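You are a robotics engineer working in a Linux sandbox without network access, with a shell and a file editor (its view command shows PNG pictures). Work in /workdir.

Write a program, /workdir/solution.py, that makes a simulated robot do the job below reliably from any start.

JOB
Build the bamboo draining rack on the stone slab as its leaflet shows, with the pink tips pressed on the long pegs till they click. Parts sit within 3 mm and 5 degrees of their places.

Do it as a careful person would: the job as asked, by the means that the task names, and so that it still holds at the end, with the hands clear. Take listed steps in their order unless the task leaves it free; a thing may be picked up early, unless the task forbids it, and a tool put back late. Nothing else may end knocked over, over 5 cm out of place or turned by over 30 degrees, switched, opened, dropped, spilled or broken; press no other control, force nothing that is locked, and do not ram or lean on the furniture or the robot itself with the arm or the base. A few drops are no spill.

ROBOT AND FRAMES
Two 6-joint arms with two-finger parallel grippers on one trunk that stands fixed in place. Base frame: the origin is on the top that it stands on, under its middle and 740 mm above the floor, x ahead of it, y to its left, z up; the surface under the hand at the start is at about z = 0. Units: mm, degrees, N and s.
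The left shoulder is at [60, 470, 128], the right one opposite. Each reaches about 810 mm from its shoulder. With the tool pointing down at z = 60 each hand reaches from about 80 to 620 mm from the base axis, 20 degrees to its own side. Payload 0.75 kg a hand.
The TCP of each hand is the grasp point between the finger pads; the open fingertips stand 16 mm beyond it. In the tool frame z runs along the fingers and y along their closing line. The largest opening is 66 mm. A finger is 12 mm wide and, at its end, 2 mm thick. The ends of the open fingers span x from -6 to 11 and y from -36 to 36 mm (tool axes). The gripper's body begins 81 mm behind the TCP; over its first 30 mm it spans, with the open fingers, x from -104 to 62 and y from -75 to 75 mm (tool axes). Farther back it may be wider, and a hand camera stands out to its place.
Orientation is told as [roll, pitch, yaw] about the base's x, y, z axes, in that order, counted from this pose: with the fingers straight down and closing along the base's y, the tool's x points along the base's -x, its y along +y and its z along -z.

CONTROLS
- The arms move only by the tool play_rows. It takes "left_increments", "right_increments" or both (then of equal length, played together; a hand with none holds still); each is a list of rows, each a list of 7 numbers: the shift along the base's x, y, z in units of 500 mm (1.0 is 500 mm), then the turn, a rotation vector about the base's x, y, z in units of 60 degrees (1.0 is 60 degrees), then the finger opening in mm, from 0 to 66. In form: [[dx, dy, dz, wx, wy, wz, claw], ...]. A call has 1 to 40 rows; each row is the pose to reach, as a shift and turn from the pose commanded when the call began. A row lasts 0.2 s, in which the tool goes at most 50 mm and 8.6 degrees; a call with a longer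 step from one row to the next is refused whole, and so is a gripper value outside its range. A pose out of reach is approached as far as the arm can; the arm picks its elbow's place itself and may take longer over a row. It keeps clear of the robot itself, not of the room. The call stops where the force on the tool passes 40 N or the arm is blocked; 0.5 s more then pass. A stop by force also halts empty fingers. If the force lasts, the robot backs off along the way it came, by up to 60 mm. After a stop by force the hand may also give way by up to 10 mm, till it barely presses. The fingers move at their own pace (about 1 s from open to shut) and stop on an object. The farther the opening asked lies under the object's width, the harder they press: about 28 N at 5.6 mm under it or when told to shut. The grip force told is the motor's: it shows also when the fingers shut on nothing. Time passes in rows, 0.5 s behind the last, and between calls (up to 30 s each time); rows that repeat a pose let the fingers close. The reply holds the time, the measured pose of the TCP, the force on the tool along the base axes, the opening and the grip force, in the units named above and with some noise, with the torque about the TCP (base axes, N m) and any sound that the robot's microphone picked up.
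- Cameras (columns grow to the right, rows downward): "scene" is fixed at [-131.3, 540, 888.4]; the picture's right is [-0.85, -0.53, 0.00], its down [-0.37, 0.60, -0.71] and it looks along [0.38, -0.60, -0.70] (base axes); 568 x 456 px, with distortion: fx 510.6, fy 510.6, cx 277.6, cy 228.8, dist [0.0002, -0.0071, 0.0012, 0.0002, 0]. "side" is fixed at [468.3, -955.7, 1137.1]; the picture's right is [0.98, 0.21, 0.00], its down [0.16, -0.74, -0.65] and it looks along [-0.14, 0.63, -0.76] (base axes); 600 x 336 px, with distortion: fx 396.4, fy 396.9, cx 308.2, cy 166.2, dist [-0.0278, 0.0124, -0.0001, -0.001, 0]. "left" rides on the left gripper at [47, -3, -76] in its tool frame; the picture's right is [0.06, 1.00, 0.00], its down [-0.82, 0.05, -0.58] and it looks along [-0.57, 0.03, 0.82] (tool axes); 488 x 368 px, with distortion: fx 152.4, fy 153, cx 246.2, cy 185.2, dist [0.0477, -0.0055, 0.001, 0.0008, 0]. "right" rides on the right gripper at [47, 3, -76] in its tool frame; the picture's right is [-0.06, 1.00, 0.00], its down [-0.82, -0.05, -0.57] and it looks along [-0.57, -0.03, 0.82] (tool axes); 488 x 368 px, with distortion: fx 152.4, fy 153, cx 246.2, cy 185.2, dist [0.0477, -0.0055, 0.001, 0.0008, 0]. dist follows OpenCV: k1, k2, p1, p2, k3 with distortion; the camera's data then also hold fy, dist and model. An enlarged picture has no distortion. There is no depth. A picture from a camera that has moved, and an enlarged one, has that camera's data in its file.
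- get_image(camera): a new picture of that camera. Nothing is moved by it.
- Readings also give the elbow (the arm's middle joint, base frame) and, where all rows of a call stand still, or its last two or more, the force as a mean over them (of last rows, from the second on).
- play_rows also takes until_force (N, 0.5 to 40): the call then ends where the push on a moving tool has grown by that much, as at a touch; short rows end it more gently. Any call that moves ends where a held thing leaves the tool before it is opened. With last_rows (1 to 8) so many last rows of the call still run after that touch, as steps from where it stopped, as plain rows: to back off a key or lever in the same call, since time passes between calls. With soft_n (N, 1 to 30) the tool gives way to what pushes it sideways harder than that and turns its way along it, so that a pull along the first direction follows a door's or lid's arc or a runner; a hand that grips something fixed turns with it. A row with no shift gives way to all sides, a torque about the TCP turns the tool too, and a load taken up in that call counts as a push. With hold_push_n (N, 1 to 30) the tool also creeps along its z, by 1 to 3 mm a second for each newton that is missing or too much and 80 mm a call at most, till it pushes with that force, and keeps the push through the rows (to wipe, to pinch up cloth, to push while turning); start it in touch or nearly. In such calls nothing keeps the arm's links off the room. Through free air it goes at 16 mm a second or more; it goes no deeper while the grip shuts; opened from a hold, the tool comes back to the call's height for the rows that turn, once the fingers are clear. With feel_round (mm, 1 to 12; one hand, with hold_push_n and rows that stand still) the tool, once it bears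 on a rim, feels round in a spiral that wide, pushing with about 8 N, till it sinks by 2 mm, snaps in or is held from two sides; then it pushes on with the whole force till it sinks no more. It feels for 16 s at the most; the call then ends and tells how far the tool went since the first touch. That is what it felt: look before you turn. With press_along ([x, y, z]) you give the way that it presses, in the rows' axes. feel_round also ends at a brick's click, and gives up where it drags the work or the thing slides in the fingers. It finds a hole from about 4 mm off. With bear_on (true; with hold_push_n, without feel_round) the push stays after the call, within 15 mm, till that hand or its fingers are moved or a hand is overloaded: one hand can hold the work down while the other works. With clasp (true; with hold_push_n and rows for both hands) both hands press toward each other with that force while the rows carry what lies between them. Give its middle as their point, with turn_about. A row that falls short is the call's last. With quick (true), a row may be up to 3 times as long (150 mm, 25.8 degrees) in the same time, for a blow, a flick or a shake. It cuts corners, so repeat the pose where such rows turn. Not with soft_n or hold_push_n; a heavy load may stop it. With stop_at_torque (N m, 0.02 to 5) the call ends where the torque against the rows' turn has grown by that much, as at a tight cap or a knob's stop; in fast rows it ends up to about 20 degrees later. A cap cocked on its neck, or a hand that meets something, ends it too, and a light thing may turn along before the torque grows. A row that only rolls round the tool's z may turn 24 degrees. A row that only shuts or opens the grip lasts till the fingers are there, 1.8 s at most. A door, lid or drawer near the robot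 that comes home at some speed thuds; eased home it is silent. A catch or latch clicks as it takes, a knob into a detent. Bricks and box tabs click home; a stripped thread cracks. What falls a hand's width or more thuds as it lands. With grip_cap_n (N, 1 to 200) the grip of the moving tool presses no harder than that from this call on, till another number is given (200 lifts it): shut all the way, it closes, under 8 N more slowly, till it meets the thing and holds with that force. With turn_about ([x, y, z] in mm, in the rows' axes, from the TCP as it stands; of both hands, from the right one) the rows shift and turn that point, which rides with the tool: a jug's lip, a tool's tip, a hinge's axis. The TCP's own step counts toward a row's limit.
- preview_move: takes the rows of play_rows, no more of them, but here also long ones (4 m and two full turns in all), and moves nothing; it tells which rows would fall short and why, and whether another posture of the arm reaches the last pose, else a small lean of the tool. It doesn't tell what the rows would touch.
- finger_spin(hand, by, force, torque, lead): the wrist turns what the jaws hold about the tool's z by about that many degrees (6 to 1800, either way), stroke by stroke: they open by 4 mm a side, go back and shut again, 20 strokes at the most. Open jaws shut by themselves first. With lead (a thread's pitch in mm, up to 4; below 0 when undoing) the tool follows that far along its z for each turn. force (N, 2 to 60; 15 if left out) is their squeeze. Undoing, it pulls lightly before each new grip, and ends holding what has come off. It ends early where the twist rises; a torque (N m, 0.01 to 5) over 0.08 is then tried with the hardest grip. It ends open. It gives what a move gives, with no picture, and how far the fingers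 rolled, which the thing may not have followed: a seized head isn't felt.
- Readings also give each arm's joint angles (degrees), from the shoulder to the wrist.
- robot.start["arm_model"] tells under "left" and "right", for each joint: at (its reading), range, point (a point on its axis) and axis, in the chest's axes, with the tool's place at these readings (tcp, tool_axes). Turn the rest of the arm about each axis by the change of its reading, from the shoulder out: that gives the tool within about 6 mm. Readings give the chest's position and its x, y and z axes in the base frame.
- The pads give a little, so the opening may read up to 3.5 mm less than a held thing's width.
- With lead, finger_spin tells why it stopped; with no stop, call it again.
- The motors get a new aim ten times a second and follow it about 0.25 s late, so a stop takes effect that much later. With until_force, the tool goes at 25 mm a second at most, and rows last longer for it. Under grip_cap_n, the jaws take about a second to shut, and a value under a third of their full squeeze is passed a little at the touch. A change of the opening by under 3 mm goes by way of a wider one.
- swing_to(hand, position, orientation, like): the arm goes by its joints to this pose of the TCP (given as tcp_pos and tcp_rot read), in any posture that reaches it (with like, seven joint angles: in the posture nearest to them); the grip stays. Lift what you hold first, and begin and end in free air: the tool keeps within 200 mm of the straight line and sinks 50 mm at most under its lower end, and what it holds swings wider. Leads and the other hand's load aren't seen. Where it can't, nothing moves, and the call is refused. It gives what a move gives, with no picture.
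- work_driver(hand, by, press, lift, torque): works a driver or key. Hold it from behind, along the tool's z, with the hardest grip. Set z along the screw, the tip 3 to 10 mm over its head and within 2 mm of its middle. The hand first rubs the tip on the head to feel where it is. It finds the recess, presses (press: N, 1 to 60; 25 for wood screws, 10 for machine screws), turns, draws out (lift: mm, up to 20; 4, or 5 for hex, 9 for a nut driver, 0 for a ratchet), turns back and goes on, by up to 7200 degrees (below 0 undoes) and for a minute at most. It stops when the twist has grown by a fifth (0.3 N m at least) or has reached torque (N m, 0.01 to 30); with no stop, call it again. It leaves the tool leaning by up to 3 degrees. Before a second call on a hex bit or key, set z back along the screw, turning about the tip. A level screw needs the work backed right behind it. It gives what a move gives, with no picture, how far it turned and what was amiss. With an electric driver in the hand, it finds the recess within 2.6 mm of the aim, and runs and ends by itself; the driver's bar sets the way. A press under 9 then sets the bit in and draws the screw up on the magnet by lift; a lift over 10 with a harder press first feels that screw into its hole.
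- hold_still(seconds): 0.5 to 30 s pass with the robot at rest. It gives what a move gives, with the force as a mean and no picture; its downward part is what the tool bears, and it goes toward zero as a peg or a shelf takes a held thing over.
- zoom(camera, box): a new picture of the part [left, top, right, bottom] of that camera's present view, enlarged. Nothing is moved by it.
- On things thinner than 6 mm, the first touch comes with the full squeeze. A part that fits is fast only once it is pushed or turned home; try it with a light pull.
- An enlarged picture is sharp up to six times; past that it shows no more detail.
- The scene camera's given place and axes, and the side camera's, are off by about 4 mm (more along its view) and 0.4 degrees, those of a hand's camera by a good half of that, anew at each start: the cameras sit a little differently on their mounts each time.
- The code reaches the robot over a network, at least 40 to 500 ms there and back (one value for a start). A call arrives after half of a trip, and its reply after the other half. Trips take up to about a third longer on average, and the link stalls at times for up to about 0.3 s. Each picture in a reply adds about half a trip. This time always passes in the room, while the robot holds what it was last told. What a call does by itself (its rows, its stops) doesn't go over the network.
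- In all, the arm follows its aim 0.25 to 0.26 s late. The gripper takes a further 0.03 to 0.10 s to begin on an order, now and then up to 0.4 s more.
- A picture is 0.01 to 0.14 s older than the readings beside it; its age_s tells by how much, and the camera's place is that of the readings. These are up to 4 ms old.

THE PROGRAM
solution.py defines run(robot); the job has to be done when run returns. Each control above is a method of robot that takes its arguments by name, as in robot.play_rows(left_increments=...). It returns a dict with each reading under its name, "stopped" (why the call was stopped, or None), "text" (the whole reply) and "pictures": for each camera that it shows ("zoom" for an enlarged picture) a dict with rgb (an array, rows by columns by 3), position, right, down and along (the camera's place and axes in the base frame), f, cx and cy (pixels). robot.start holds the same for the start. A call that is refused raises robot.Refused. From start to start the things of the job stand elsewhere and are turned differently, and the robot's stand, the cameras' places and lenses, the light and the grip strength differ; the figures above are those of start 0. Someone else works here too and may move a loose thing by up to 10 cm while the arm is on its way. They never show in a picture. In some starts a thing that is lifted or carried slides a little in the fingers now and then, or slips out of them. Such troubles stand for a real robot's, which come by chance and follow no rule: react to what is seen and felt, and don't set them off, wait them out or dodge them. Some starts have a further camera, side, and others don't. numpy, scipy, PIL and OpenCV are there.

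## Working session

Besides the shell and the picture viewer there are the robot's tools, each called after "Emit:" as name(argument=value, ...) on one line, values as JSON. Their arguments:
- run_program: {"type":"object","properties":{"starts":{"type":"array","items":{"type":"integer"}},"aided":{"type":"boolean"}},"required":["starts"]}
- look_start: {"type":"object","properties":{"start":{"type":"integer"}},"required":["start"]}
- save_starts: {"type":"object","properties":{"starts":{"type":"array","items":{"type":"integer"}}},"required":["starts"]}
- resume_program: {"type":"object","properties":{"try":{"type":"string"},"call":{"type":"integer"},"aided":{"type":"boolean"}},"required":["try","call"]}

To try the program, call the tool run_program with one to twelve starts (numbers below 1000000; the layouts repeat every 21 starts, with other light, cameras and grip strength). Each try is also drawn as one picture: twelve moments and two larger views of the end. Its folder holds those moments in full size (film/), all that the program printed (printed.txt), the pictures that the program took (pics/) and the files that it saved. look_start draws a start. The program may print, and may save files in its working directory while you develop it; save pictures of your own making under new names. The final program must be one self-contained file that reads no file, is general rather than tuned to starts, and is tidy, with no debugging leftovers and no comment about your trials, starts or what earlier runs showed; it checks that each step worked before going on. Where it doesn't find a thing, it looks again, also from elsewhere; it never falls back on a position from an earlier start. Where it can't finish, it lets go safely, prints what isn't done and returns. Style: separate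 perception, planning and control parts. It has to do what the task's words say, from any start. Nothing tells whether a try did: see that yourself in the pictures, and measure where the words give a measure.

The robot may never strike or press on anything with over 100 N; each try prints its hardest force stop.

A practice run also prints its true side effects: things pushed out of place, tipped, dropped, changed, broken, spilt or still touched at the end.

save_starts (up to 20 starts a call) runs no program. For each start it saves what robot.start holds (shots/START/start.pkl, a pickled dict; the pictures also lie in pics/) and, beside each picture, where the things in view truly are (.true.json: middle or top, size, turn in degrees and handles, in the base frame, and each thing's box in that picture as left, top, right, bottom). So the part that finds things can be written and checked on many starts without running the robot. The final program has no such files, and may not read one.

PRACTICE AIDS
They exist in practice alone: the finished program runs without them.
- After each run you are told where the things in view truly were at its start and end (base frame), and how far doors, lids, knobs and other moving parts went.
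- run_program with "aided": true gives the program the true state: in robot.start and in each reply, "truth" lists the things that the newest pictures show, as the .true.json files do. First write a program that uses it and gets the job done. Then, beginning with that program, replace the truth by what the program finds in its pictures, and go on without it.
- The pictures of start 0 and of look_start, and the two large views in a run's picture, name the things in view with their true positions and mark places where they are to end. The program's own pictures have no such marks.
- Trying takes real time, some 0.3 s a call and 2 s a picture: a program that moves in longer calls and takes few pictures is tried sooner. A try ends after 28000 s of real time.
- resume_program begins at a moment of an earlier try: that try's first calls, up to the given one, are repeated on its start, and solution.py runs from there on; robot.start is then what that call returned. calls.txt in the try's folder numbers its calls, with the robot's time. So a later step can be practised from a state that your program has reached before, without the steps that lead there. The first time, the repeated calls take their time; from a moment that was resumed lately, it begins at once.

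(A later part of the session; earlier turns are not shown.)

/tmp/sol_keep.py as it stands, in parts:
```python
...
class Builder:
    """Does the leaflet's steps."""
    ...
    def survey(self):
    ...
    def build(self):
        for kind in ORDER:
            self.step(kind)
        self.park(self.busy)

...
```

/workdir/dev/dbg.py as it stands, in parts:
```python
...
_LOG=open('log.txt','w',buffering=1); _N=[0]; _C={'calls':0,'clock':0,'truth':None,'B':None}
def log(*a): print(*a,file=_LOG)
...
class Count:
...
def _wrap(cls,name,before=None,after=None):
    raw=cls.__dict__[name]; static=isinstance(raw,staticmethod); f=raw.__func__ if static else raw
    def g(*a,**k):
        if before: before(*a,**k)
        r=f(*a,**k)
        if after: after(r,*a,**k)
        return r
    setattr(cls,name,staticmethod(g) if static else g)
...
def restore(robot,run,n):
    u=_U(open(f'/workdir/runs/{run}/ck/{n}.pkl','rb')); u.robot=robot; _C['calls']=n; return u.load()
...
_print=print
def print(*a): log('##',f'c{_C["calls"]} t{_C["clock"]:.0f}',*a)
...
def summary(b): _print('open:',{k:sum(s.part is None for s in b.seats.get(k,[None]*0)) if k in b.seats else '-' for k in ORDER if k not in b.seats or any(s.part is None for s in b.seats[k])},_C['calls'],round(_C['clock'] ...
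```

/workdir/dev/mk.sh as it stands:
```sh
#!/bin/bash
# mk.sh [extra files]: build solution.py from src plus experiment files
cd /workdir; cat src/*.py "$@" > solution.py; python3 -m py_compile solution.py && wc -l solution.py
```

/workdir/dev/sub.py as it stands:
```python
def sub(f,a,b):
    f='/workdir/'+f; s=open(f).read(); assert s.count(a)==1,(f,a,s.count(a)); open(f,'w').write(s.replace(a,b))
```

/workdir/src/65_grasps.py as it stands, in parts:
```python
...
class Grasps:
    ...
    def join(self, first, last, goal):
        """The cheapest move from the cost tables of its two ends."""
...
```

Emit:
run_program(starts=[0,3,4,9,10,11,15,16], aided=true)

```text
start 0: the program crashed; ended at 3 s after 4 calls; force stops 0; side effects: none; picture: runs/021_start0/film.png
truly, at the start (base frame, mm): drip slab middle [293.0, -137.0, 11.0], turned -90.0 degrees; notched rail middle [417.0, -115.0, 19.0], turned -86.0 degrees; notched rail middle [472.0, -82.0, 19.0], turned -91.0 degrees; cross bar middle [191.0, 161.0, 10.0], turned -7.0 degrees; cross bar middle [286.0, 211.0, 10.0], turned -172.0 degrees; cross bar middle [148.0, -175.0, 10.0], turned 165.0 degrees; cross bar middle [346.0, 143.0, 10.0], turned 8.0 degrees; long peg middle [208.0, -347.0, 69.0], turned -108.0 degrees; long peg middle [248.0, -359.0, 69.0], turned -108.0 degrees; long peg middle [287.0, -372.0, 69.0], turned -108.0 degrees; long peg middle [326.0, -384.0, 69.0], turned -108.0 degrees; short peg middle [195.0, -389.0, 46.0], turned -108.0 degrees; short peg middle [234.0, -401.0, 46.0], turned -108.0 degrees; short peg middle [273.0, -414.0, 46.0], turned -108.0 degrees; short peg middle [312.0, -426.0, 46.0], turned -108.0 degrees; cup plate middle [517.0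, 214.0, 7.0], turned 177.0 degrees
truly, at the end (base frame, mm): drip slab middle [293.0, -137.0, 11.0], turned -90.0 degrees; notched rail middle [417.0, -115.0, 19.0], turned -86.0 degrees; notched rail middle [472.0, -82.0, 19.0], turned -91.0 degrees; cross bar middle [191.0, 161.0, 10.0], turned -7.0 degrees; cross bar middle [286.0, 211.0, 10.0], turned -172.0 degrees; cross bar middle [148.0, -175.0, 10.0], turned 165.0 degrees; cross bar middle [346.0, 143.0, 10.0], turned 8.0 degrees; long peg middle [208.0, -347.0, 69.0], turned -108.0 degrees; long peg middle [248.0, -359.0, 69.0], turned -108.0 degrees; long peg middle [287.0, -372.0, 69.0], turned -108.0 degrees; long peg middle [326.0, -384.0, 69.0], turned -108.0 degrees; short peg middle [195.0, -389.0, 46.0], turned -108.0 degrees; short peg middle [234.0, -401.0, 46.0], turned -108.0 degrees; short peg middle [273.0, -414.0, 46.0], turned -108.0 degrees; short peg middle [312.0, -426.0, 46.0], turned -108.0 degrees; cup plate middle [517.0, 214.0, 7.0], turned 177.0 degrees
Traceback (most recent call last):
  File "solution.py", line 2255, in run
    else: b=_C['B']=Builder(robot); b.survey()
                                    ~~~~~~~~^^
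  File "solution.py", line 2198, in g
    r=f(*a,**k)
  File "solution.py", line 1908, in survey
    views = self.tour()
  File "solution.py", line 1896, in tour
    views.append(self.scene.view(arm.eye))
                 ~~~~~~~~~~~~~~~^^^^^^^^^
  File "solution.py", line 1277, in view
    eye.observe(picture, self.belief.things)
    ~~~~~~~~~~~^^^^^^^^^^^^^^^^^^^^^^^^^^^^^
  File "solution.py", line 2176, in _observe
    log(f'    look {_N[0]} {self.name[0]} f{picture.focal[0]:.0f} {t:.1f}s',' '.join(f'{short.get(x.kind,x.kind[:2])}{min(9,int(v*10))}' for x,v in r.items()))
    ~~~^^^^^^^^^^^^^^^^^^^^^^^^^^^^^^^^^^^^^^^^^^^^^^^^^^^^^^^^^^^^^^^^^^^^^^^^^^^^^^^^^^^^^^^^^^^^^^^^^^^^^^^^^^^^^^^^^^^^^^^^^^^^^^^^^^^^^^^^^^^^^^^^^^^^^^^^
  File "solution.py", line 2135, in log
    def log(*a): print(*a,file=_LOG)
                 ~~~~~^^^^^^^^^^^^^^
TypeError: print() got an unexpected keyword argument 'file'

During handling of the above exception, another exception occurred:

Traceback (most recent call last):
  File "solution.py", line 2257, in run
    except Exception: log(traceback.format_exc()); _print(traceback.format_exc()[-100:])
                      ~~~^^^^^^^^^^^^^^^^^^^^^^^^
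  File "solution.py", line 2135, in log
    def log(*a): print(*a,file=_LOG)
                 ~~~~~^^^^^^^^^^^^^^
TypeError: print() got an unexpected keyword argument 'file'

start 3: the program crashed; ended at 3 s after 4 calls; force stops 0; side effects: none; picture: runs/021_start3/film.png
truly, at the start (base frame, mm): drip slab middle [141.0, -187.0, 11.0], turned -165.0 degrees; notched rail middle [387.0, -15.0, 19.0], turned -92.0 degrees; notched rail middle [482.0, -127.0, 19.0], turned -91.0 degrees; cross bar middle [231.0, 112.0, 10.0], turned -177.0 degrees; cross bar middle [274.0, 168.0, 10.0], turned -3.0 degrees; cross bar middle [331.0, 45.0, 10.0], turned -1.0 degrees; cross bar middle [141.0, 38.0, 10.0], turned 165.0 degrees; long peg middle [319.0, -347.0, 69.0], turned -92.0 degrees; long peg middle [360.0, -349.0, 69.0], turned -92.0 degrees; long peg middle [401.0, -350.0, 69.0], turned -92.0 degrees; long peg middle [442.0, -351.0, 69.0], turned -92.0 degrees; short peg middle [317.0, -391.0, 46.0], turned -92.0 degrees; short peg middle [358.0, -393.0, 46.0], turned -92.0 degrees; short peg middle [399.0, -394.0, 46.0], turned -92.0 degrees; short peg middle [440.0, -395.0, 46.0], turned -92.0 degrees; cup plate middle [460.0, 129.0, 7.0], turned 5.0 degrees
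truly, at the end (base frame, mm): drip slab middle [141.0, -187.0, 11.0], turned -165.0 degrees; notched rail middle [387.0, -15.0, 19.0], turned -92.0 degrees; notched rail middle [482.0, -127.0, 19.0], turned -91.0 degrees; cross bar middle [231.0, 112.0, 10.0], turned -177.0 degrees; cross bar middle [274.0, 168.0, 10.0], turned -3.0 degrees; cross bar middle [331.0, 45.0, 10.0], turned -1.0 degrees; cross bar middle [141.0, 38.0, 10.0], turned 165.0 degrees; long peg middle [319.0, -347.0, 69.0], turned -92.0 degrees; long peg middle [360.0, -349.0, 69.0], turned -92.0 degrees; long peg middle [401.0, -350.0, 69.0], turned -92.0 degrees; long peg middle [442.0, -351.0, 69.0], turned -92.0 degrees; short peg middle [317.0, -391.0, 46.0], turned -92.0 degrees; short peg middle [358.0, -393.0, 46.0], turned -92.0 degrees; short peg middle [399.0, -394.0, 46.0], turned -92.0 degrees; short peg middle [440.0, -395.0, 46.0], turned -92.0 degrees; cup plate middle [460.0, 129.0, 7.0], turned 5.0 degrees
Traceback (most recent call last):
  File "solution.py", line 2255, in run
    else: b=_C['B']=Builder(robot); b.survey()
                                    ~~~~~~~~^^
  File "solution.py", line 2198, in g
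    r=f(*a,**k)
  File "solution.py", line 1908, in survey
    views = self.tour()
  File "solution.py", line 1896, in tour
    views.append(self.scene.view(arm.eye))
                 ~~~~~~~~~~~~~~~^^^^^^^^^
  File "solution.py", line 1277, in view
    eye.observe(picture, self.belief.things)
    ~~~~~~~~~~~^^^^^^^^^^^^^^^^^^^^^^^^^^^^^
  File "solution.py", line 2176, in _observe
    log(f'    look {_N[0]} {self.name[0]} f{picture.focal[0]:.0f} {t:.1f}s',' '.join(f'{short.get(x.kind,x.kind[:2])}{min(9,int(v*10))}' for x,v in r.items()))
    ~~~^^^^^^^^^^^^^^^^^^^^^^^^^^^^^^^^^^^^^^^^^^^^^^^^^^^^^^^^^^^^^^^^^^^^^^^^^^^^^^^^^^^^^^^^^^^^^^^^^^^^^^^^^^^^^^^^^^^^^^^^^^^^^^^^^^^^^^^^^^^^^^^^^^^^^^^^
  File "solution.py", line 2135, in log
    def log(*a): print(*a,file=_LOG)
                 ~~~~~^^^^^^^^^^^^^^
TypeError: print() got an unexpected keyword argument 'file'

During handling of the above exception, another exception occurred:

Traceback (most recent call last):
  File "solution.py", line 2257, in run
    except Exception: log(traceback.format_exc()); _print(traceback.format_exc()[-100:])
                      ~~~^^^^^^^^^^^^^^^^^^^^^^^^
  File "solution.py", line 2135, in log
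    def log(*a): print(*a,file=_LOG)
                 ~~~~~^^^^^^^^^^^^^^
TypeError: print() got an unexpected keyword argument 'file'

start 4: the program crashed; ended at 5 s after 4 calls; force stops 0; side effects: none; picture: runs/021_start4/film.png
truly, at the start (base frame, mm): drip slab middle [308.0, -130.0, 11.0], turned -88.0 degrees; notched rail middle [428.0, -170.0, 19.0], turned -88.0 degrees; notched rail middle [476.0, -169.0, 19.0], turned -89.0 degrees; cross bar middle [241.0, 198.0, 10.0], turned 141.0 degrees; cross bar middle [148.0, 114.0, 10.0], turned 180.0 degrees; cross bar middle [337.0, 124.0, 10.0], turned 3.0 degrees; cross bar middle [393.0, 130.0, 10.0], turned -5.0 degrees; long peg middle [205.0, -333.0, 69.0], turned -107.0 degrees; long peg middle [244.0, -345.0, 69.0], turned -107.0 degrees; long peg middle [283.0, -357.0, 69.0], turned -107.0 degrees; long peg middle [322.0, -369.0, 69.0], turned -107.0 degrees; short peg middle [192.0, -375.0, 46.0], turned -107.0 degrees; short peg middle [231.0, -387.0, 46.0], turned -107.0 degrees; short peg middle [270.0, -399.0, 46.0], turned -107.0 degrees; short peg middle [309.0, -411.0, 46.0], turned -107.0 degrees; cup plate middle [464.0, 151.0, 7.0], turned -1.0 degrees
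truly, at the end (base frame, mm): drip slab middle [308.0, -130.0, 11.0], turned -88.0 degrees; notched rail middle [428.0, -170.0, 19.0], turned -88.0 degrees; notched rail middle [476.0, -169.0, 19.0], turned -89.0 degrees; cross bar middle [241.0, 198.0, 10.0], turned 141.0 degrees; cross bar middle [148.0, 114.0, 10.0], turned 180.0 degrees; cross bar middle [337.0, 124.0, 10.0], turned 3.0 degrees; cross bar middle [393.0, 130.0, 10.0], turned -5.0 degrees; long peg middle [205.0, -333.0, 69.0], turned -107.0 degrees; long peg middle [244.0, -345.0, 69.0], turned -107.0 degrees; long peg middle [283.0, -357.0, 69.0], turned -107.0 degrees; long peg middle [322.0, -369.0, 69.0], turned -107.0 degrees; short peg middle [192.0, -375.0, 46.0], turned -107.0 degrees; short peg middle [231.0, -387.0, 46.0], turned -107.0 degrees; short peg middle [270.0, -399.0, 46.0], turned -107.0 degrees; short peg middle [309.0, -411.0, 46.0], turned -107.0 degrees; cup plate middle [464.0, 151.0, 7.0], turned -1.0 degrees
Traceback (most recent call last):
  File "solution.py", line 2255, in run
    else: b=_C['B']=Builder(robot); b.survey()
                                    ~~~~~~~~^^
  File "solution.py", line 2198, in g
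    r=f(*a,**k)
  File "solution.py", line 1908, in survey
    views = self.tour()
  File "solution.py", line 1896, in tour
    views.append(self.scene.view(arm.eye))
                 ~~~~~~~~~~~~~~~^^^^^^^^^
  File "solution.py", line 1277, in view
    eye.observe(picture, self.belief.things)
    ~~~~~~~~~~~^^^^^^^^^^^^^^^^^^^^^^^^^^^^^
  File "solution.py", line 2176, in _observe
    log(f'    look {_N[0]} {self.name[0]} f{picture.focal[0]:.0f} {t:.1f}s',' '.join(f'{short.get(x.kind,x.kind[:2])}{min(9,int(v*10))}' for x,v in r.items()))
    ~~~^^^^^^^^^^^^^^^^^^^^^^^^^^^^^^^^^^^^^^^^^^^^^^^^^^^^^^^^^^^^^^^^^^^^^^^^^^^^^^^^^^^^^^^^^^^^^^^^^^^^^^^^^^^^^^^^^^^^^^^^^^^^^^^^^^^^^^^^^^^^^^^^^^^^^^^^
  File "solution.py", line 2135, in log
    def log(*a): print(*a,file=_LOG)
                 ~~~~~^^^^^^^^^^^^^^
TypeError: print() got an unexpected keyword argument 'file'

During handling of the above exception, another exception occurred:

Traceback (most recent call last):
  File "solution.py", line 2257, in run
    except Exception: log(traceback.format_exc()); _print(traceback.format_exc()[-100:])
                      ~~~^^^^^^^^^^^^^^^^^^^^^^^^
  File "solution.py", line 2135, in log
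    def log(*a): print(*a,file=_LOG)
                 ~~~~~^^^^^^^^^^^^^^
TypeError: print() got an unexpected keyword argument 'file'

start 9: the program crashed; ended at 4 s after 4 calls; force stops 0; side effects: none; picture: runs/021_start9/film.png
truly, at the start (base frame, mm): drip slab middle [165.0, -107.0, 11.0], turned -86.0 degrees; notched rail middle [407.0, -180.0, 19.0], turned -79.0 degrees; notched rail middle [477.0, -135.0, 19.0], turned -90.0 degrees; cross bar middle [185.0, 219.0, 10.0], turned 159.0 degrees; cross bar middle [265.0, 207.0, 10.0], turned -169.0 degrees; cross bar middle [327.0, 103.0, 10.0], turned 0.0 degrees; cross bar middle [381.0, 129.0, 10.0], turned 15.0 degrees; long peg middle [162.0, -334.0, 69.0], turned -82.0 degrees; long peg middle [203.0, -329.0, 69.0], turned -82.0 degrees; long peg middle [244.0, -323.0, 69.0], turned -82.0 degrees; long peg middle [284.0, -317.0, 69.0], turned -82.0 degrees; short peg middle [168.0, -378.0, 46.0], turned -82.0 degrees; short peg middle [209.0, -372.0, 46.0], turned -82.0 degrees; short peg middle [249.0, -367.0, 46.0], turned -82.0 degrees; short peg middle [290.0, -361.0, 46.0], turned -82.0 degrees; cup plate middle [458.0, 149.0, 7.0], turned 1.0 degrees
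truly, at the end (base frame, mm): drip slab middle [165.0, -107.0, 11.0], turned -86.0 degrees; notched rail middle [407.0, -180.0, 19.0], turned -79.0 degrees; notched rail middle [477.0, -135.0, 19.0], turned -90.0 degrees; cross bar middle [185.0, 219.0, 10.0], turned 159.0 degrees; cross bar middle [265.0, 207.0, 10.0], turned -169.0 degrees; cross bar middle [327.0, 103.0, 10.0], turned 0.0 degrees; cross bar middle [381.0, 129.0, 10.0], turned 15.0 degrees; long peg middle [162.0, -334.0, 69.0], turned -82.0 degrees; long peg middle [203.0, -329.0, 69.0], turned -82.0 degrees; long peg middle [244.0, -323.0, 69.0], turned -82.0 degrees; long peg middle [284.0, -317.0, 69.0], turned -82.0 degrees; short peg middle [168.0, -378.0, 46.0], turned -82.0 degrees; short peg middle [209.0, -372.0, 46.0], turned -82.0 degrees; short peg middle [249.0, -367.0, 46.0], turned -82.0 degrees; short peg middle [290.0, -361.0, 46.0], turned -82.0 degrees; cup plate middle [458.0, 149.0, 7.0], turned 1.0 degrees
Traceback (most recent call last):
  File "solution.py", line 2255, in run
    else: b=_C['B']=Builder(robot); b.survey()
                                    ~~~~~~~~^^
  File "solution.py", line 2198, in g
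    r=f(*a,**k)
  File "solution.py", line 1908, in survey
    views = self.tour()
  File "solution.py", line 1896, in tour
    views.append(self.scene.view(arm.eye))
                 ~~~~~~~~~~~~~~~^^^^^^^^^
  File "solution.py", line 1277, in view
    eye.observe(picture, self.belief.things)
    ~~~~~~~~~~~^^^^^^^^^^^^^^^^^^^^^^^^^^^^^
  File "solution.py", line 2176, in _observe
    log(f'    look {_N[0]} {self.name[0]} f{picture.focal[0]:.0f} {t:.1f}s',' '.join(f'{short.get(x.kind,x.kind[:2])}{min(9,int(v*10))}' for x,v in r.items()))
    ~~~^^^^^^^^^^^^^^^^^^^^^^^^^^^^^^^^^^^^^^^^^^^^^^^^^^^^^^^^^^^^^^^^^^^^^^^^^^^^^^^^^^^^^^^^^^^^^^^^^^^^^^^^^^^^^^^^^^^^^^^^^^^^^^^^^^^^^^^^^^^^^^^^^^^^^^^^
  File "solution.py", line 2135, in log
    def log(*a): print(*a,file=_LOG)
                 ~~~~~^^^^^^^^^^^^^^
TypeError: print() got an unexpected keyword argument 'file'

During handling of the above exception, another exception occurred:

Traceback (most recent call last):
  File "solution.py", line 2257, in run
    except Exception: log(traceback.format_exc()); _print(traceback.format_exc()[-100:])
                      ~~~^^^^^^^^^^^^^^^^^^^^^^^^
  File "solution.py", line 2135, in log
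    def log(*a): print(*a,file=_LOG)
                 ~~~~~^^^^^^^^^^^^^^
TypeError: print() got an unexpected keyword argument 'file'

start 10: the program crashed; ended at 3 s after 4 calls; force stops 0; side effects: none; picture: runs/021_start10/film.png
truly, at the start (base frame, mm): drip slab middle [299.0, -130.0, 11.0], turned -90.0 degrees; notched rail middle [412.0, -172.0, 19.0], turned -88.0 degrees; notched rail middle [466.0, -167.0, 19.0], turned -92.0 degrees; cross bar middle [111.0, 56.0, 10.0], turned 10.0 degrees; cross bar middle [178.0, 14.0, 10.0], turned -4.0 degrees; cross bar middle [318.0, 130.0, 10.0], turned -26.0 degrees; cross bar middle [183.0, 221.0, 10.0], turned -24.0 degrees; long peg middle [219.0, -362.0, 69.0], turned -77.0 degrees; long peg middle [258.0, -352.0, 69.0], turned -77.0 degrees; long peg middle [298.0, -343.0, 69.0], turned -77.0 degrees; long peg middle [338.0, -333.0, 69.0], turned -77.0 degrees; short peg middle [229.0, -404.0, 46.0], turned -77.0 degrees; short peg middle [268.0, -395.0, 46.0], turned -77.0 degrees; short peg middle [308.0, -386.0, 46.0], turned -77.0 degrees; short peg middle [348.0, -376.0, 46.0], turned -77.0 degrees; cup plate middle [547.0, 237.0, 7.0], turned 174.0 degrees
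truly, at the end (base frame, mm): drip slab middle [299.0, -130.0, 11.0], turned -90.0 degrees; notched rail middle [412.0, -172.0, 19.0], turned -88.0 degrees; notched rail middle [466.0, -167.0, 19.0], turned -92.0 degrees; cross bar middle [111.0, 56.0, 10.0], turned 10.0 degrees; cross bar middle [178.0, 14.0, 10.0], turned -4.0 degrees; cross bar middle [318.0, 130.0, 10.0], turned -26.0 degrees; cross bar middle [183.0, 221.0, 10.0], turned -24.0 degrees; long peg middle [219.0, -362.0, 69.0], turned -77.0 degrees; long peg middle [258.0, -352.0, 69.0], turned -77.0 degrees; long peg middle [298.0, -343.0, 69.0], turned -77.0 degrees; long peg middle [338.0, -333.0, 69.0], turned -77.0 degrees; short peg middle [229.0, -404.0, 46.0], turned -77.0 degrees; short peg middle [268.0, -395.0, 46.0], turned -77.0 degrees; short peg middle [308.0, -386.0, 46.0], turned -77.0 degrees; short peg middle [348.0, -376.0, 46.0], turned -77.0 degrees; cup plate middle [547.0, 237.0, 7.0], turned 174.0 degrees
Traceback (most recent call last):
  File "solution.py", line 2255, in run
    else: b=_C['B']=Builder(robot); b.survey()
                                    ~~~~~~~~^^
  File "solution.py", line 2198, in g
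    r=f(*a,**k)
  File "solution.py", line 1908, in survey
    views = self.tour()
  File "solution.py", line 1896, in tour
    views.append(self.scene.view(arm.eye))
                 ~~~~~~~~~~~~~~~^^^^^^^^^
  File "solution.py", line 1277, in view
    eye.observe(picture, self.belief.things)
    ~~~~~~~~~~~^^^^^^^^^^^^^^^^^^^^^^^^^^^^^
  File "solution.py", line 2176, in _observe
    log(f'    look {_N[0]} {self.name[0]} f{picture.focal[0]:.0f} {t:.1f}s',' '.join(f'{short.get(x.kind,x.kind[:2])}{min(9,int(v*10))}' for x,v in r.items()))
    ~~~^^^^^^^^^^^^^^^^^^^^^^^^^^^^^^^^^^^^^^^^^^^^^^^^^^^^^^^^^^^^^^^^^^^^^^^^^^^^^^^^^^^^^^^^^^^^^^^^^^^^^^^^^^^^^^^^^^^^^^^^^^^^^^^^^^^^^^^^^^^^^^^^^^^^^^^^
  File "solution.py", line 2135, in log
    def log(*a): print(*a,file=_LOG)
                 ~~~~~^^^^^^^^^^^^^^
TypeError: print() got an unexpected keyword argument 'file'

During handling of the above exception, another exception occurred:

Traceback (most recent call last):
  File "solution.py", line 2257, in run
    except Exception: log(traceback.format_exc()); _print(traceback.format_exc()[-100:])
                      ~~~^^^^^^^^^^^^^^^^^^^^^^^^
  File "solution.py", line 2135, in log
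    def log(*a): print(*a,file=_LOG)
                 ~~~~~^^^^^^^^^^^^^^
TypeError: print() got an unexpected keyword argument 'file'

start 11: the program crashed; ended at 3 s after 4 calls; force stops 0; side effects: none; picture: runs/021_start11/film.png
truly, at the start (base frame, mm): drip slab middle [306.0, -132.0, 11.0], turned -92.0 degrees; notched rail middle [436.0, -113.0, 19.0], turned -91.0 degrees; notched rail middle [477.0, -135.0, 19.0], turned -90.0 degrees; cross bar middle [175.0, 227.0, 10.0], turned 29.0 degrees; cross bar middle [331.0, 129.0, 10.0], turned 6.0 degrees; cross bar middle [121.0, -112.0, 10.0], turned 35.0 degrees; cross bar middle [280.0, 172.0, 10.0], turned 6.0 degrees; long peg middle [181.0, -355.0, 69.0], turned -85.0 degrees; long peg middle [222.0, -352.0, 69.0], turned -85.0 degrees; long peg middle [262.0, -348.0, 69.0], turned -85.0 degrees; long peg middle [303.0, -345.0, 69.0], turned -85.0 degrees; short peg middle [184.0, -399.0, 46.0], turned -85.0 degrees; short peg middle [225.0, -396.0, 46.0], turned -85.0 degrees; short peg middle [266.0, -392.0, 46.0], turned -85.0 degrees; short peg middle [307.0, -389.0, 46.0], turned -85.0 degrees; cup plate middle [450.0, 145.0, 7.0], turned 3.0 degrees
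truly, at the end (base frame, mm): drip slab middle [306.0, -132.0, 11.0], turned -92.0 degrees; notched rail middle [436.0, -113.0, 19.0], turned -91.0 degrees; notched rail middle [477.0, -135.0, 19.0], turned -90.0 degrees; cross bar middle [175.0, 227.0, 10.0], turned 29.0 degrees; cross bar middle [331.0, 129.0, 10.0], turned 6.0 degrees; cross bar middle [121.0, -112.0, 10.0], turned 35.0 degrees; cross bar middle [280.0, 172.0, 10.0], turned 6.0 degrees; long peg middle [181.0, -355.0, 69.0], turned -85.0 degrees; long peg middle [222.0, -352.0, 69.0], turned -85.0 degrees; long peg middle [262.0, -348.0, 69.0], turned -85.0 degrees; long peg middle [303.0, -345.0, 69.0], turned -85.0 degrees; short peg middle [184.0, -399.0, 46.0], turned -85.0 degrees; short peg middle [225.0, -396.0, 46.0], turned -85.0 degrees; short peg middle [266.0, -392.0, 46.0], turned -85.0 degrees; short peg middle [307.0, -389.0, 46.0], turned -85.0 degrees; cup plate middle [450.0, 145.0, 7.0], turned 3.0 degrees
Traceback (most recent call last):
  File "solution.py", line 2255, in run
    else: b=_C['B']=Builder(robot); b.survey()
                                    ~~~~~~~~^^
  File "solution.py", line 2198, in g
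    r=f(*a,**k)
  File "solution.py", line 1908, in survey
    views = self.tour()
  File "solution.py", line 1896, in tour
    views.append(self.scene.view(arm.eye))
                 ~~~~~~~~~~~~~~~^^^^^^^^^
  File "solution.py", line 1277, in view
    eye.observe(picture, self.belief.things)
    ~~~~~~~~~~~^^^^^^^^^^^^^^^^^^^^^^^^^^^^^
  File "solution.py", line 2176, in _observe
    log(f'    look {_N[0]} {self.name[0]} f{picture.focal[0]:.0f} {t:.1f}s',' '.join(f'{short.get(x.kind,x.kind[:2])}{min(9,int(v*10))}' for x,v in r.items()))
    ~~~^^^^^^^^^^^^^^^^^^^^^^^^^^^^^^^^^^^^^^^^^^^^^^^^^^^^^^^^^^^^^^^^^^^^^^^^^^^^^^^^^^^^^^^^^^^^^^^^^^^^^^^^^^^^^^^^^^^^^^^^^^^^^^^^^^^^^^^^^^^^^^^^^^^^^^^^
  File "solution.py", line 2135, in log
    def log(*a): print(*a,file=_LOG)
                 ~~~~~^^^^^^^^^^^^^^
TypeError: print() got an unexpected keyword argument 'file'

During handling of the above exception, another exception occurred:

Traceback (most recent call last):
  File "solution.py", line 2257, in run
    except Exception: log(traceback.format_exc()); _print(traceback.format_exc()[-100:])
                      ~~~^^^^^^^^^^^^^^^^^^^^^^^^
  File "solution.py", line 2135, in log
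    def log(*a): print(*a,file=_LOG)
                 ~~~~~^^^^^^^^^^^^^^
TypeError: print() got an unexpected keyword argument 'file'

start 15: the program crashed; ended at 3 s after 4 calls; force stops 0; side effects: none; picture: runs/021_start15/film.png
truly, at the start (base frame, mm): drip slab middle [300.0, -135.0, 11.0], turned -90.0 degrees; notched rail middle [428.0, -139.0, 19.0], turned -91.0 degrees; notched rail middle [476.0, -119.0, 19.0], turned -91.0 degrees; cross bar middle [125.0, 136.0, 10.0], turned 156.0 degrees; cross bar middle [191.0, 39.0, 10.0], turned 180.0 degrees; cross bar middle [126.0, -127.0, 10.0], turned -17.0 degrees; cross bar middle [294.0, 128.0, 10.0], turned 4.0 degrees; long peg middle [254.0, -384.0, 69.0], turned -84.0 degrees; long peg middle [295.0, -380.0, 69.0], turned -84.0 degrees; long peg middle [335.0, -375.0, 69.0], turned -84.0 degrees; long peg middle [376.0, -370.0, 69.0], turned -84.0 degrees; short peg middle [259.0, -428.0, 46.0], turned -84.0 degrees; short peg middle [300.0, -423.0, 46.0], turned -84.0 degrees; short peg middle [340.0, -419.0, 46.0], turned -84.0 degrees; short peg middle [381.0, -414.0, 46.0], turned -84.0 degrees; cup plate middle [505.0, 173.0, 7.0], turned -166.0 degrees
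truly, at the end (base frame, mm): drip slab middle [300.0, -135.0, 11.0], turned -90.0 degrees; notched rail middle [428.0, -139.0, 19.0], turned -91.0 degrees; notched rail middle [476.0, -119.0, 19.0], turned -91.0 degrees; cross bar middle [125.0, 136.0, 10.0], turned 156.0 degrees; cross bar middle [191.0, 39.0, 10.0], turned 180.0 degrees; cross bar middle [126.0, -127.0, 10.0], turned -17.0 degrees; cross bar middle [294.0, 128.0, 10.0], turned 4.0 degrees; long peg middle [254.0, -384.0, 69.0], turned -84.0 degrees; long peg middle [295.0, -380.0, 69.0], turned -84.0 degrees; long peg middle [335.0, -375.0, 69.0], turned -84.0 degrees; long peg middle [376.0, -370.0, 69.0], turned -84.0 degrees; short peg middle [259.0, -428.0, 46.0], turned -84.0 degrees; short peg middle [300.0, -423.0, 46.0], turned -84.0 degrees; short peg middle [340.0, -419.0, 46.0], turned -84.0 degrees; short peg middle [381.0, -414.0, 46.0], turned -84.0 degrees; cup plate middle [505.0, 173.0, 7.0], turned -166.0 degrees
Traceback (most recent call last):
  File "solution.py", line 2255, in run
    else: b=_C['B']=Builder(robot); b.survey()
                                    ~~~~~~~~^^
  File "solution.py", line 2198, in g
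    r=f(*a,**k)
  File "solution.py", line 1908, in survey
    views = self.tour()
  File "solution.py", line 1896, in tour
    views.append(self.scene.view(arm.eye))
                 ~~~~~~~~~~~~~~~^^^^^^^^^
  File "solution.py", line 1277, in view
    eye.observe(picture, self.belief.things)
    ~~~~~~~~~~~^^^^^^^^^^^^^^^^^^^^^^^^^^^^^
  File "solution.py", line 2176, in _observe
    log(f'    look {_N[0]} {self.name[0]} f{picture.focal[0]:.0f} {t:.1f}s',' '.join(f'{short.get(x.kind,x.kind[:2])}{min(9,int(v*10))}' for x,v in r.items()))
    ~~~^^^^^^^^^^^^^^^^^^^^^^^^^^^^^^^^^^^^^^^^^^^^^^^^^^^^^^^^^^^^^^^^^^^^^^^^^^^^^^^^^^^^^^^^^^^^^^^^^^^^^^^^^^^^^^^^^^^^^^^^^^^^^^^^^^^^^^^^^^^^^^^^^^^^^^^^
  File "solution.py", line 2135, in log
    def log(*a): print(*a,file=_LOG)
                 ~~~~~^^^^^^^^^^^^^^
TypeError: print() got an unexpected keyword argument 'file'

During handling of the above exception, another exception occurred:

Traceback (most recent call last):
  File "solution.py", line 2257, in run
    except Exception: log(traceback.format_exc()); _print(traceback.format_exc()[-100:])
                      ~~~^^^^^^^^^^^^^^^^^^^^^^^^
  File "solution.py", line 2135, in log
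    def log(*a): print(*a,file=_LOG)
                 ~~~~~^^^^^^^^^^^^^^
TypeError: print() got an unexpected keyword argument 'file'

start 16: the program crashed; ended at 4 s after 4 calls; force stops 0; side effects: none; picture: runs/021_start16/film.png
truly, at the start (base frame, mm): drip slab middle [300.0, -135.0, 11.0], turned -90.0 degrees; notched rail middle [425.0, -126.0, 19.0], turned -93.0 degrees; notched rail middle [491.0, -142.0, 19.0], turned -94.0 degrees; cross bar middle [255.0, 174.0, 10.0], turned 8.0 degrees; cross bar middle [126.0, 44.0, 10.0], turned -136.0 degrees; cross bar middle [305.0, 120.0, 10.0], turned 2.0 degrees; cross bar middle [374.0, 141.0, 10.0], turned -5.0 degrees; long peg middle [250.0, -374.0, 69.0], turned -105.0 degrees; long peg middle [289.0, -384.0, 69.0], turned -105.0 degrees; long peg middle [329.0, -394.0, 69.0], turned -105.0 degrees; long peg middle [369.0, -405.0, 69.0], turned -105.0 degrees; short peg middle [239.0, -416.0, 46.0], turned -105.0 degrees; short peg middle [278.0, -427.0, 46.0], turned -105.0 degrees; short peg middle [318.0, -437.0, 46.0], turned -105.0 degrees; short peg middle [358.0, -447.0, 46.0], turned -105.0 degrees; cup plate middle [516.0, 189.0, 7.0], turned -157.0 degrees
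truly, at the end (base frame, mm): drip slab middle [300.0, -135.0, 11.0], turned -90.0 degrees; notched rail middle [425.0, -126.0, 19.0], turned -93.0 degrees; notched rail middle [491.0, -142.0, 19.0], turned -94.0 degrees; cross bar middle [255.0, 174.0, 10.0], turned 8.0 degrees; cross bar middle [126.0, 44.0, 10.0], turned -136.0 degrees; cross bar middle [305.0, 120.0, 10.0], turned 2.0 degrees; cross bar middle [374.0, 141.0, 10.0], turned -5.0 degrees; long peg middle [250.0, -374.0, 69.0], turned -105.0 degrees; long peg middle [289.0, -384.0, 69.0], turned -105.0 degrees; long peg middle [329.0, -394.0, 69.0], turned -105.0 degrees; long peg middle [369.0, -405.0, 69.0], turned -105.0 degrees; short peg middle [239.0, -416.0, 46.0], turned -105.0 degrees; short peg middle [278.0, -427.0, 46.0], turned -105.0 degrees; short peg middle [318.0, -437.0, 46.0], turned -105.0 degrees; short peg middle [358.0, -447.0, 46.0], turned -105.0 degrees; cup plate middle [516.0, 189.0, 7.0], turned -157.0 degrees
Traceback (most recent call last):
  File "solution.py", line 2255, in run
    else: b=_C['B']=Builder(robot); b.survey()
                                    ~~~~~~~~^^
  File "solution.py", line 2198, in g
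    r=f(*a,**k)
  File "solution.py", line 1908, in survey
    views = self.tour()
  File "solution.py", line 1896, in tour
    views.append(self.scene.view(arm.eye))
                 ~~~~~~~~~~~~~~~^^^^^^^^^
  File "solution.py", line 1277, in view
    eye.observe(picture, self.belief.things)
    ~~~~~~~~~~~^^^^^^^^^^^^^^^^^^^^^^^^^^^^^
  File "solution.py", line 2176, in _observe
    log(f'    look {_N[0]} {self.name[0]} f{picture.focal[0]:.0f} {t:.1f}s',' '.join(f'{short.get(x.kind,x.kind[:2])}{min(9,int(v*10))}' for x,v in r.items()))
    ~~~^^^^^^^^^^^^^^^^^^^^^^^^^^^^^^^^^^^^^^^^^^^^^^^^^^^^^^^^^^^^^^^^^^^^^^^^^^^^^^^^^^^^^^^^^^^^^^^^^^^^^^^^^^^^^^^^^^^^^^^^^^^^^^^^^^^^^^^^^^^^^^^^^^^^^^^^
  File "solution.py", line 2135, in log
    def log(*a): print(*a,file=_LOG)
                 ~~~~~^^^^^^^^^^^^^^
TypeError: print() got an unexpected keyword argument 'file'

During handling of the above exception, another exception occurred:

Traceback (most recent call last):
  File "solution.py", line 2257, in run
    except Exception: log(traceback.format_exc()); _print(traceback.format_exc()[-100:])
                      ~~~^^^^^^^^^^^^^^^^^^^^^^^^
  File "solution.py", line 2135, in log
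    def log(*a): print(*a,file=_LOG)
                 ~~~~~^^^^^^^^^^^^^^
TypeError: print() got an unexpected keyword argument 'file'
```

```bash
cd /workdir; python3 - <<'E'
exec(open('dev/sub.py').read())
sub('dev/dbg.py','def log(*a): print(*a,file=_LOG)','def log(*a): _LOG.write(" ".join(map(str,a))+"\\n")')
E
cat > dev/x6.py <<'E'

RESUME=None
STOP=1
class _Stop(BaseException): pass
def _maybe(b,*a):
    _C['n']=_C.get('n',0)+1
    if STOP and _C['n']>STOP: raise _Stop()
_wrap(Builder,'advance',_maybe)
def run(robot):
    robot=Count(robot); b=None
    try:
        if RESUME: b=_C['B']=restore(robot,*RESUME)
        else: b=_C['B']=Builder(robot); b.survey()
        b.build()
    except _Stop: pass
    except Exception: log(traceback.format_exc()); _print(traceback.format_exc()[-100:])
    if b: summary(b)
E
dev/mk.sh dev/dbg.py dev/x6.py; rm -rf runs/021*
```

```text
2265 solution.py
```

Emit:
run_program(starts=[4], aided=true)

```text
start 4: the program ran to its end; ended at 202 s after 97 calls; force stops 0; side effects: none; picture: runs/022_start4/film.png
truly, at the start (base frame, mm): drip slab middle [308.0, -130.0, 11.0], turned -88.0 degrees; notched rail middle [428.0, -170.0, 19.0], turned -88.0 degrees; notched rail middle [476.0, -169.0, 19.0], turned -89.0 degrees; cross bar middle [241.0, 198.0, 10.0], turned 141.0 degrees; cross bar middle [148.0, 114.0, 10.0], turned 180.0 degrees; cross bar middle [337.0, 124.0, 10.0], turned 3.0 degrees; cross bar middle [393.0, 130.0, 10.0], turned -5.0 degrees; long peg middle [205.0, -333.0, 69.0], turned -107.0 degrees; long peg middle [244.0, -345.0, 69.0], turned -107.0 degrees; long peg middle [283.0, -357.0, 69.0], turned -107.0 degrees; long peg middle [322.0, -369.0, 69.0], turned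 -107.0 degrees; short peg middle [192.0, -375.0, 46.0], turned -107.0 degrees; short peg middle [231.0, -387.0, 46.0], turned -107.0 degrees; short peg middle [270.0, -399.0, 46.0], turned -107.0 degrees; short peg middle [309.0, -411.0, 46.0], turned -107.0 degrees; cup plate middle [464.0, 151.0, 7.0], turned -1.0 degrees
truly, at the end (base frame, mm): drip slab middle [308.0, -130.0, 11.0], turned -88.0 degrees; notched rail middle [358.0, -128.0, 33.0], turned -87.0 degrees; notched rail middle [476.0, -169.0, 19.0], turned -89.0 degrees; cross bar middle [241.0, 198.0, 10.0], turned 141.0 degrees; cross bar middle [148.0, 114.0, 10.0], turned 180.0 degrees; cross bar middle [337.0, 124.0, 10.0], turned 3.0 degrees; cross bar middle [393.0, 130.0, 10.0], turned -5.0 degrees; long peg middle [205.0, -333.0, 69.0], turned -107.0 degrees; long peg middle [244.0, -345.0, 69.0], turned -107.0 degrees; long peg middle [283.0, -357.0, 69.0], turned -107.0 degrees; long peg middle [322.0, -369.0, 69.0], turned -107.0 degrees; short peg middle [192.0, -375.0, 46.0], turned -107.0 degrees; short peg middle [231.0, -387.0, 46.0], turned -107.0 degrees; short peg middle [270.0, -399.0, 46.0], turned -107.0 degrees; short peg middle [309.0, -411.0, 46.0], turned -107.0 degrees; cup plate middle [464.0, 151.0, 7.0], turned -1.0 degrees
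open: {'rail': 1, 'bar': '-', 'plate': '-', 'long peg': '-', 'tip': '-', 'short peg': '-', 'cup': '-'} 97 201
```

```bash
cd /workdir; ls runs | tail -1; grep -v "look\|merit" runs/$(ls runs | tail -1)/log.txt | cut -c1-170; tail -3 /tmp/mem.log; sort -k2 -n /tmp/mem.log | tail -1
```

```text
022_start4
   glide w65.9 F[-0. -0.  0.] off[ 0.11  0.11 -0.68]
   glide w65.9 F[-2.  0.  1.] off[-0.79 -0.79  0.51]
   glide w66.1 F[ 3. -2.  3.] off[ 0.69 -0.39 -1.01]
SURVEYED missing []
== checkpoint 72 rail
PICK c74 t141 right rail at [ 428. -172.    0.] cost 2.0 tilt 0 yaw 92 spin 0
   glide w37.1 F[-1. -1.  1.] off[ 0.61 -0.89  1.89]
   glide w37.1 F[-2. -1.  0.] off[-0.14 -1.12  0.53]
  held [-1.02  0.    0.63  0.   -0.1   0.  ] w21.9 F[-2. -2.  0.] off[-0.04 -1.02  0.63]
 INSERT [ 0. 50. 14.] stretch 0.80 w21.9 F[ 4.  5. -2.] err[ 0.28  0.37 18.53 -0.63 -0.57  0.22]
   glide w21.9 F[ 1.  1. -2.] err[ 0.03  1.17 11.71  0.25  0.06  0.2 ]
   glide w21.9 F[-2. -3. -1.] err[ 1.83 -0.82  9.46 -0.14 -0.36  0.17]
   glide w21.9 F[-1. -0. -1.] err[ 0.2  -0.06  9.49  0.05  0.05  0.08]
   lower 4.0 w21.9 F[-2. -1. -1.] err[ 0.26 -0.45  3.04 -0.16 -0.14  0.11]
   lower 0 w21.9 F[-2. -1.  2.] err[-0.02 -0.68 -0.01  0.03 -0.03  0.13]
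  inserted True w21.9 F[-2. -1.  2.] err[-0.02 -0.68 -0.01  0.03 -0.03  0.13]
  released
  RESULT rail [ 0.3  -0.37  0.72 -0.02 -0.02  0.03] true-belief [0.51 2.73] z[14.0, 51.0]
22:20:18 535 0.08 3
22:20:38 536 0.06 3
22:20:58 336 0.04 2
22:15:58 630 0.28 9
```

```bash
cd /workdir; sed -i 's/^STOP=.*/STOP=0/' dev/x6.py; dev/mk.sh dev/dbg.py dev/x6.py
```

```text
2265 solution.py
```

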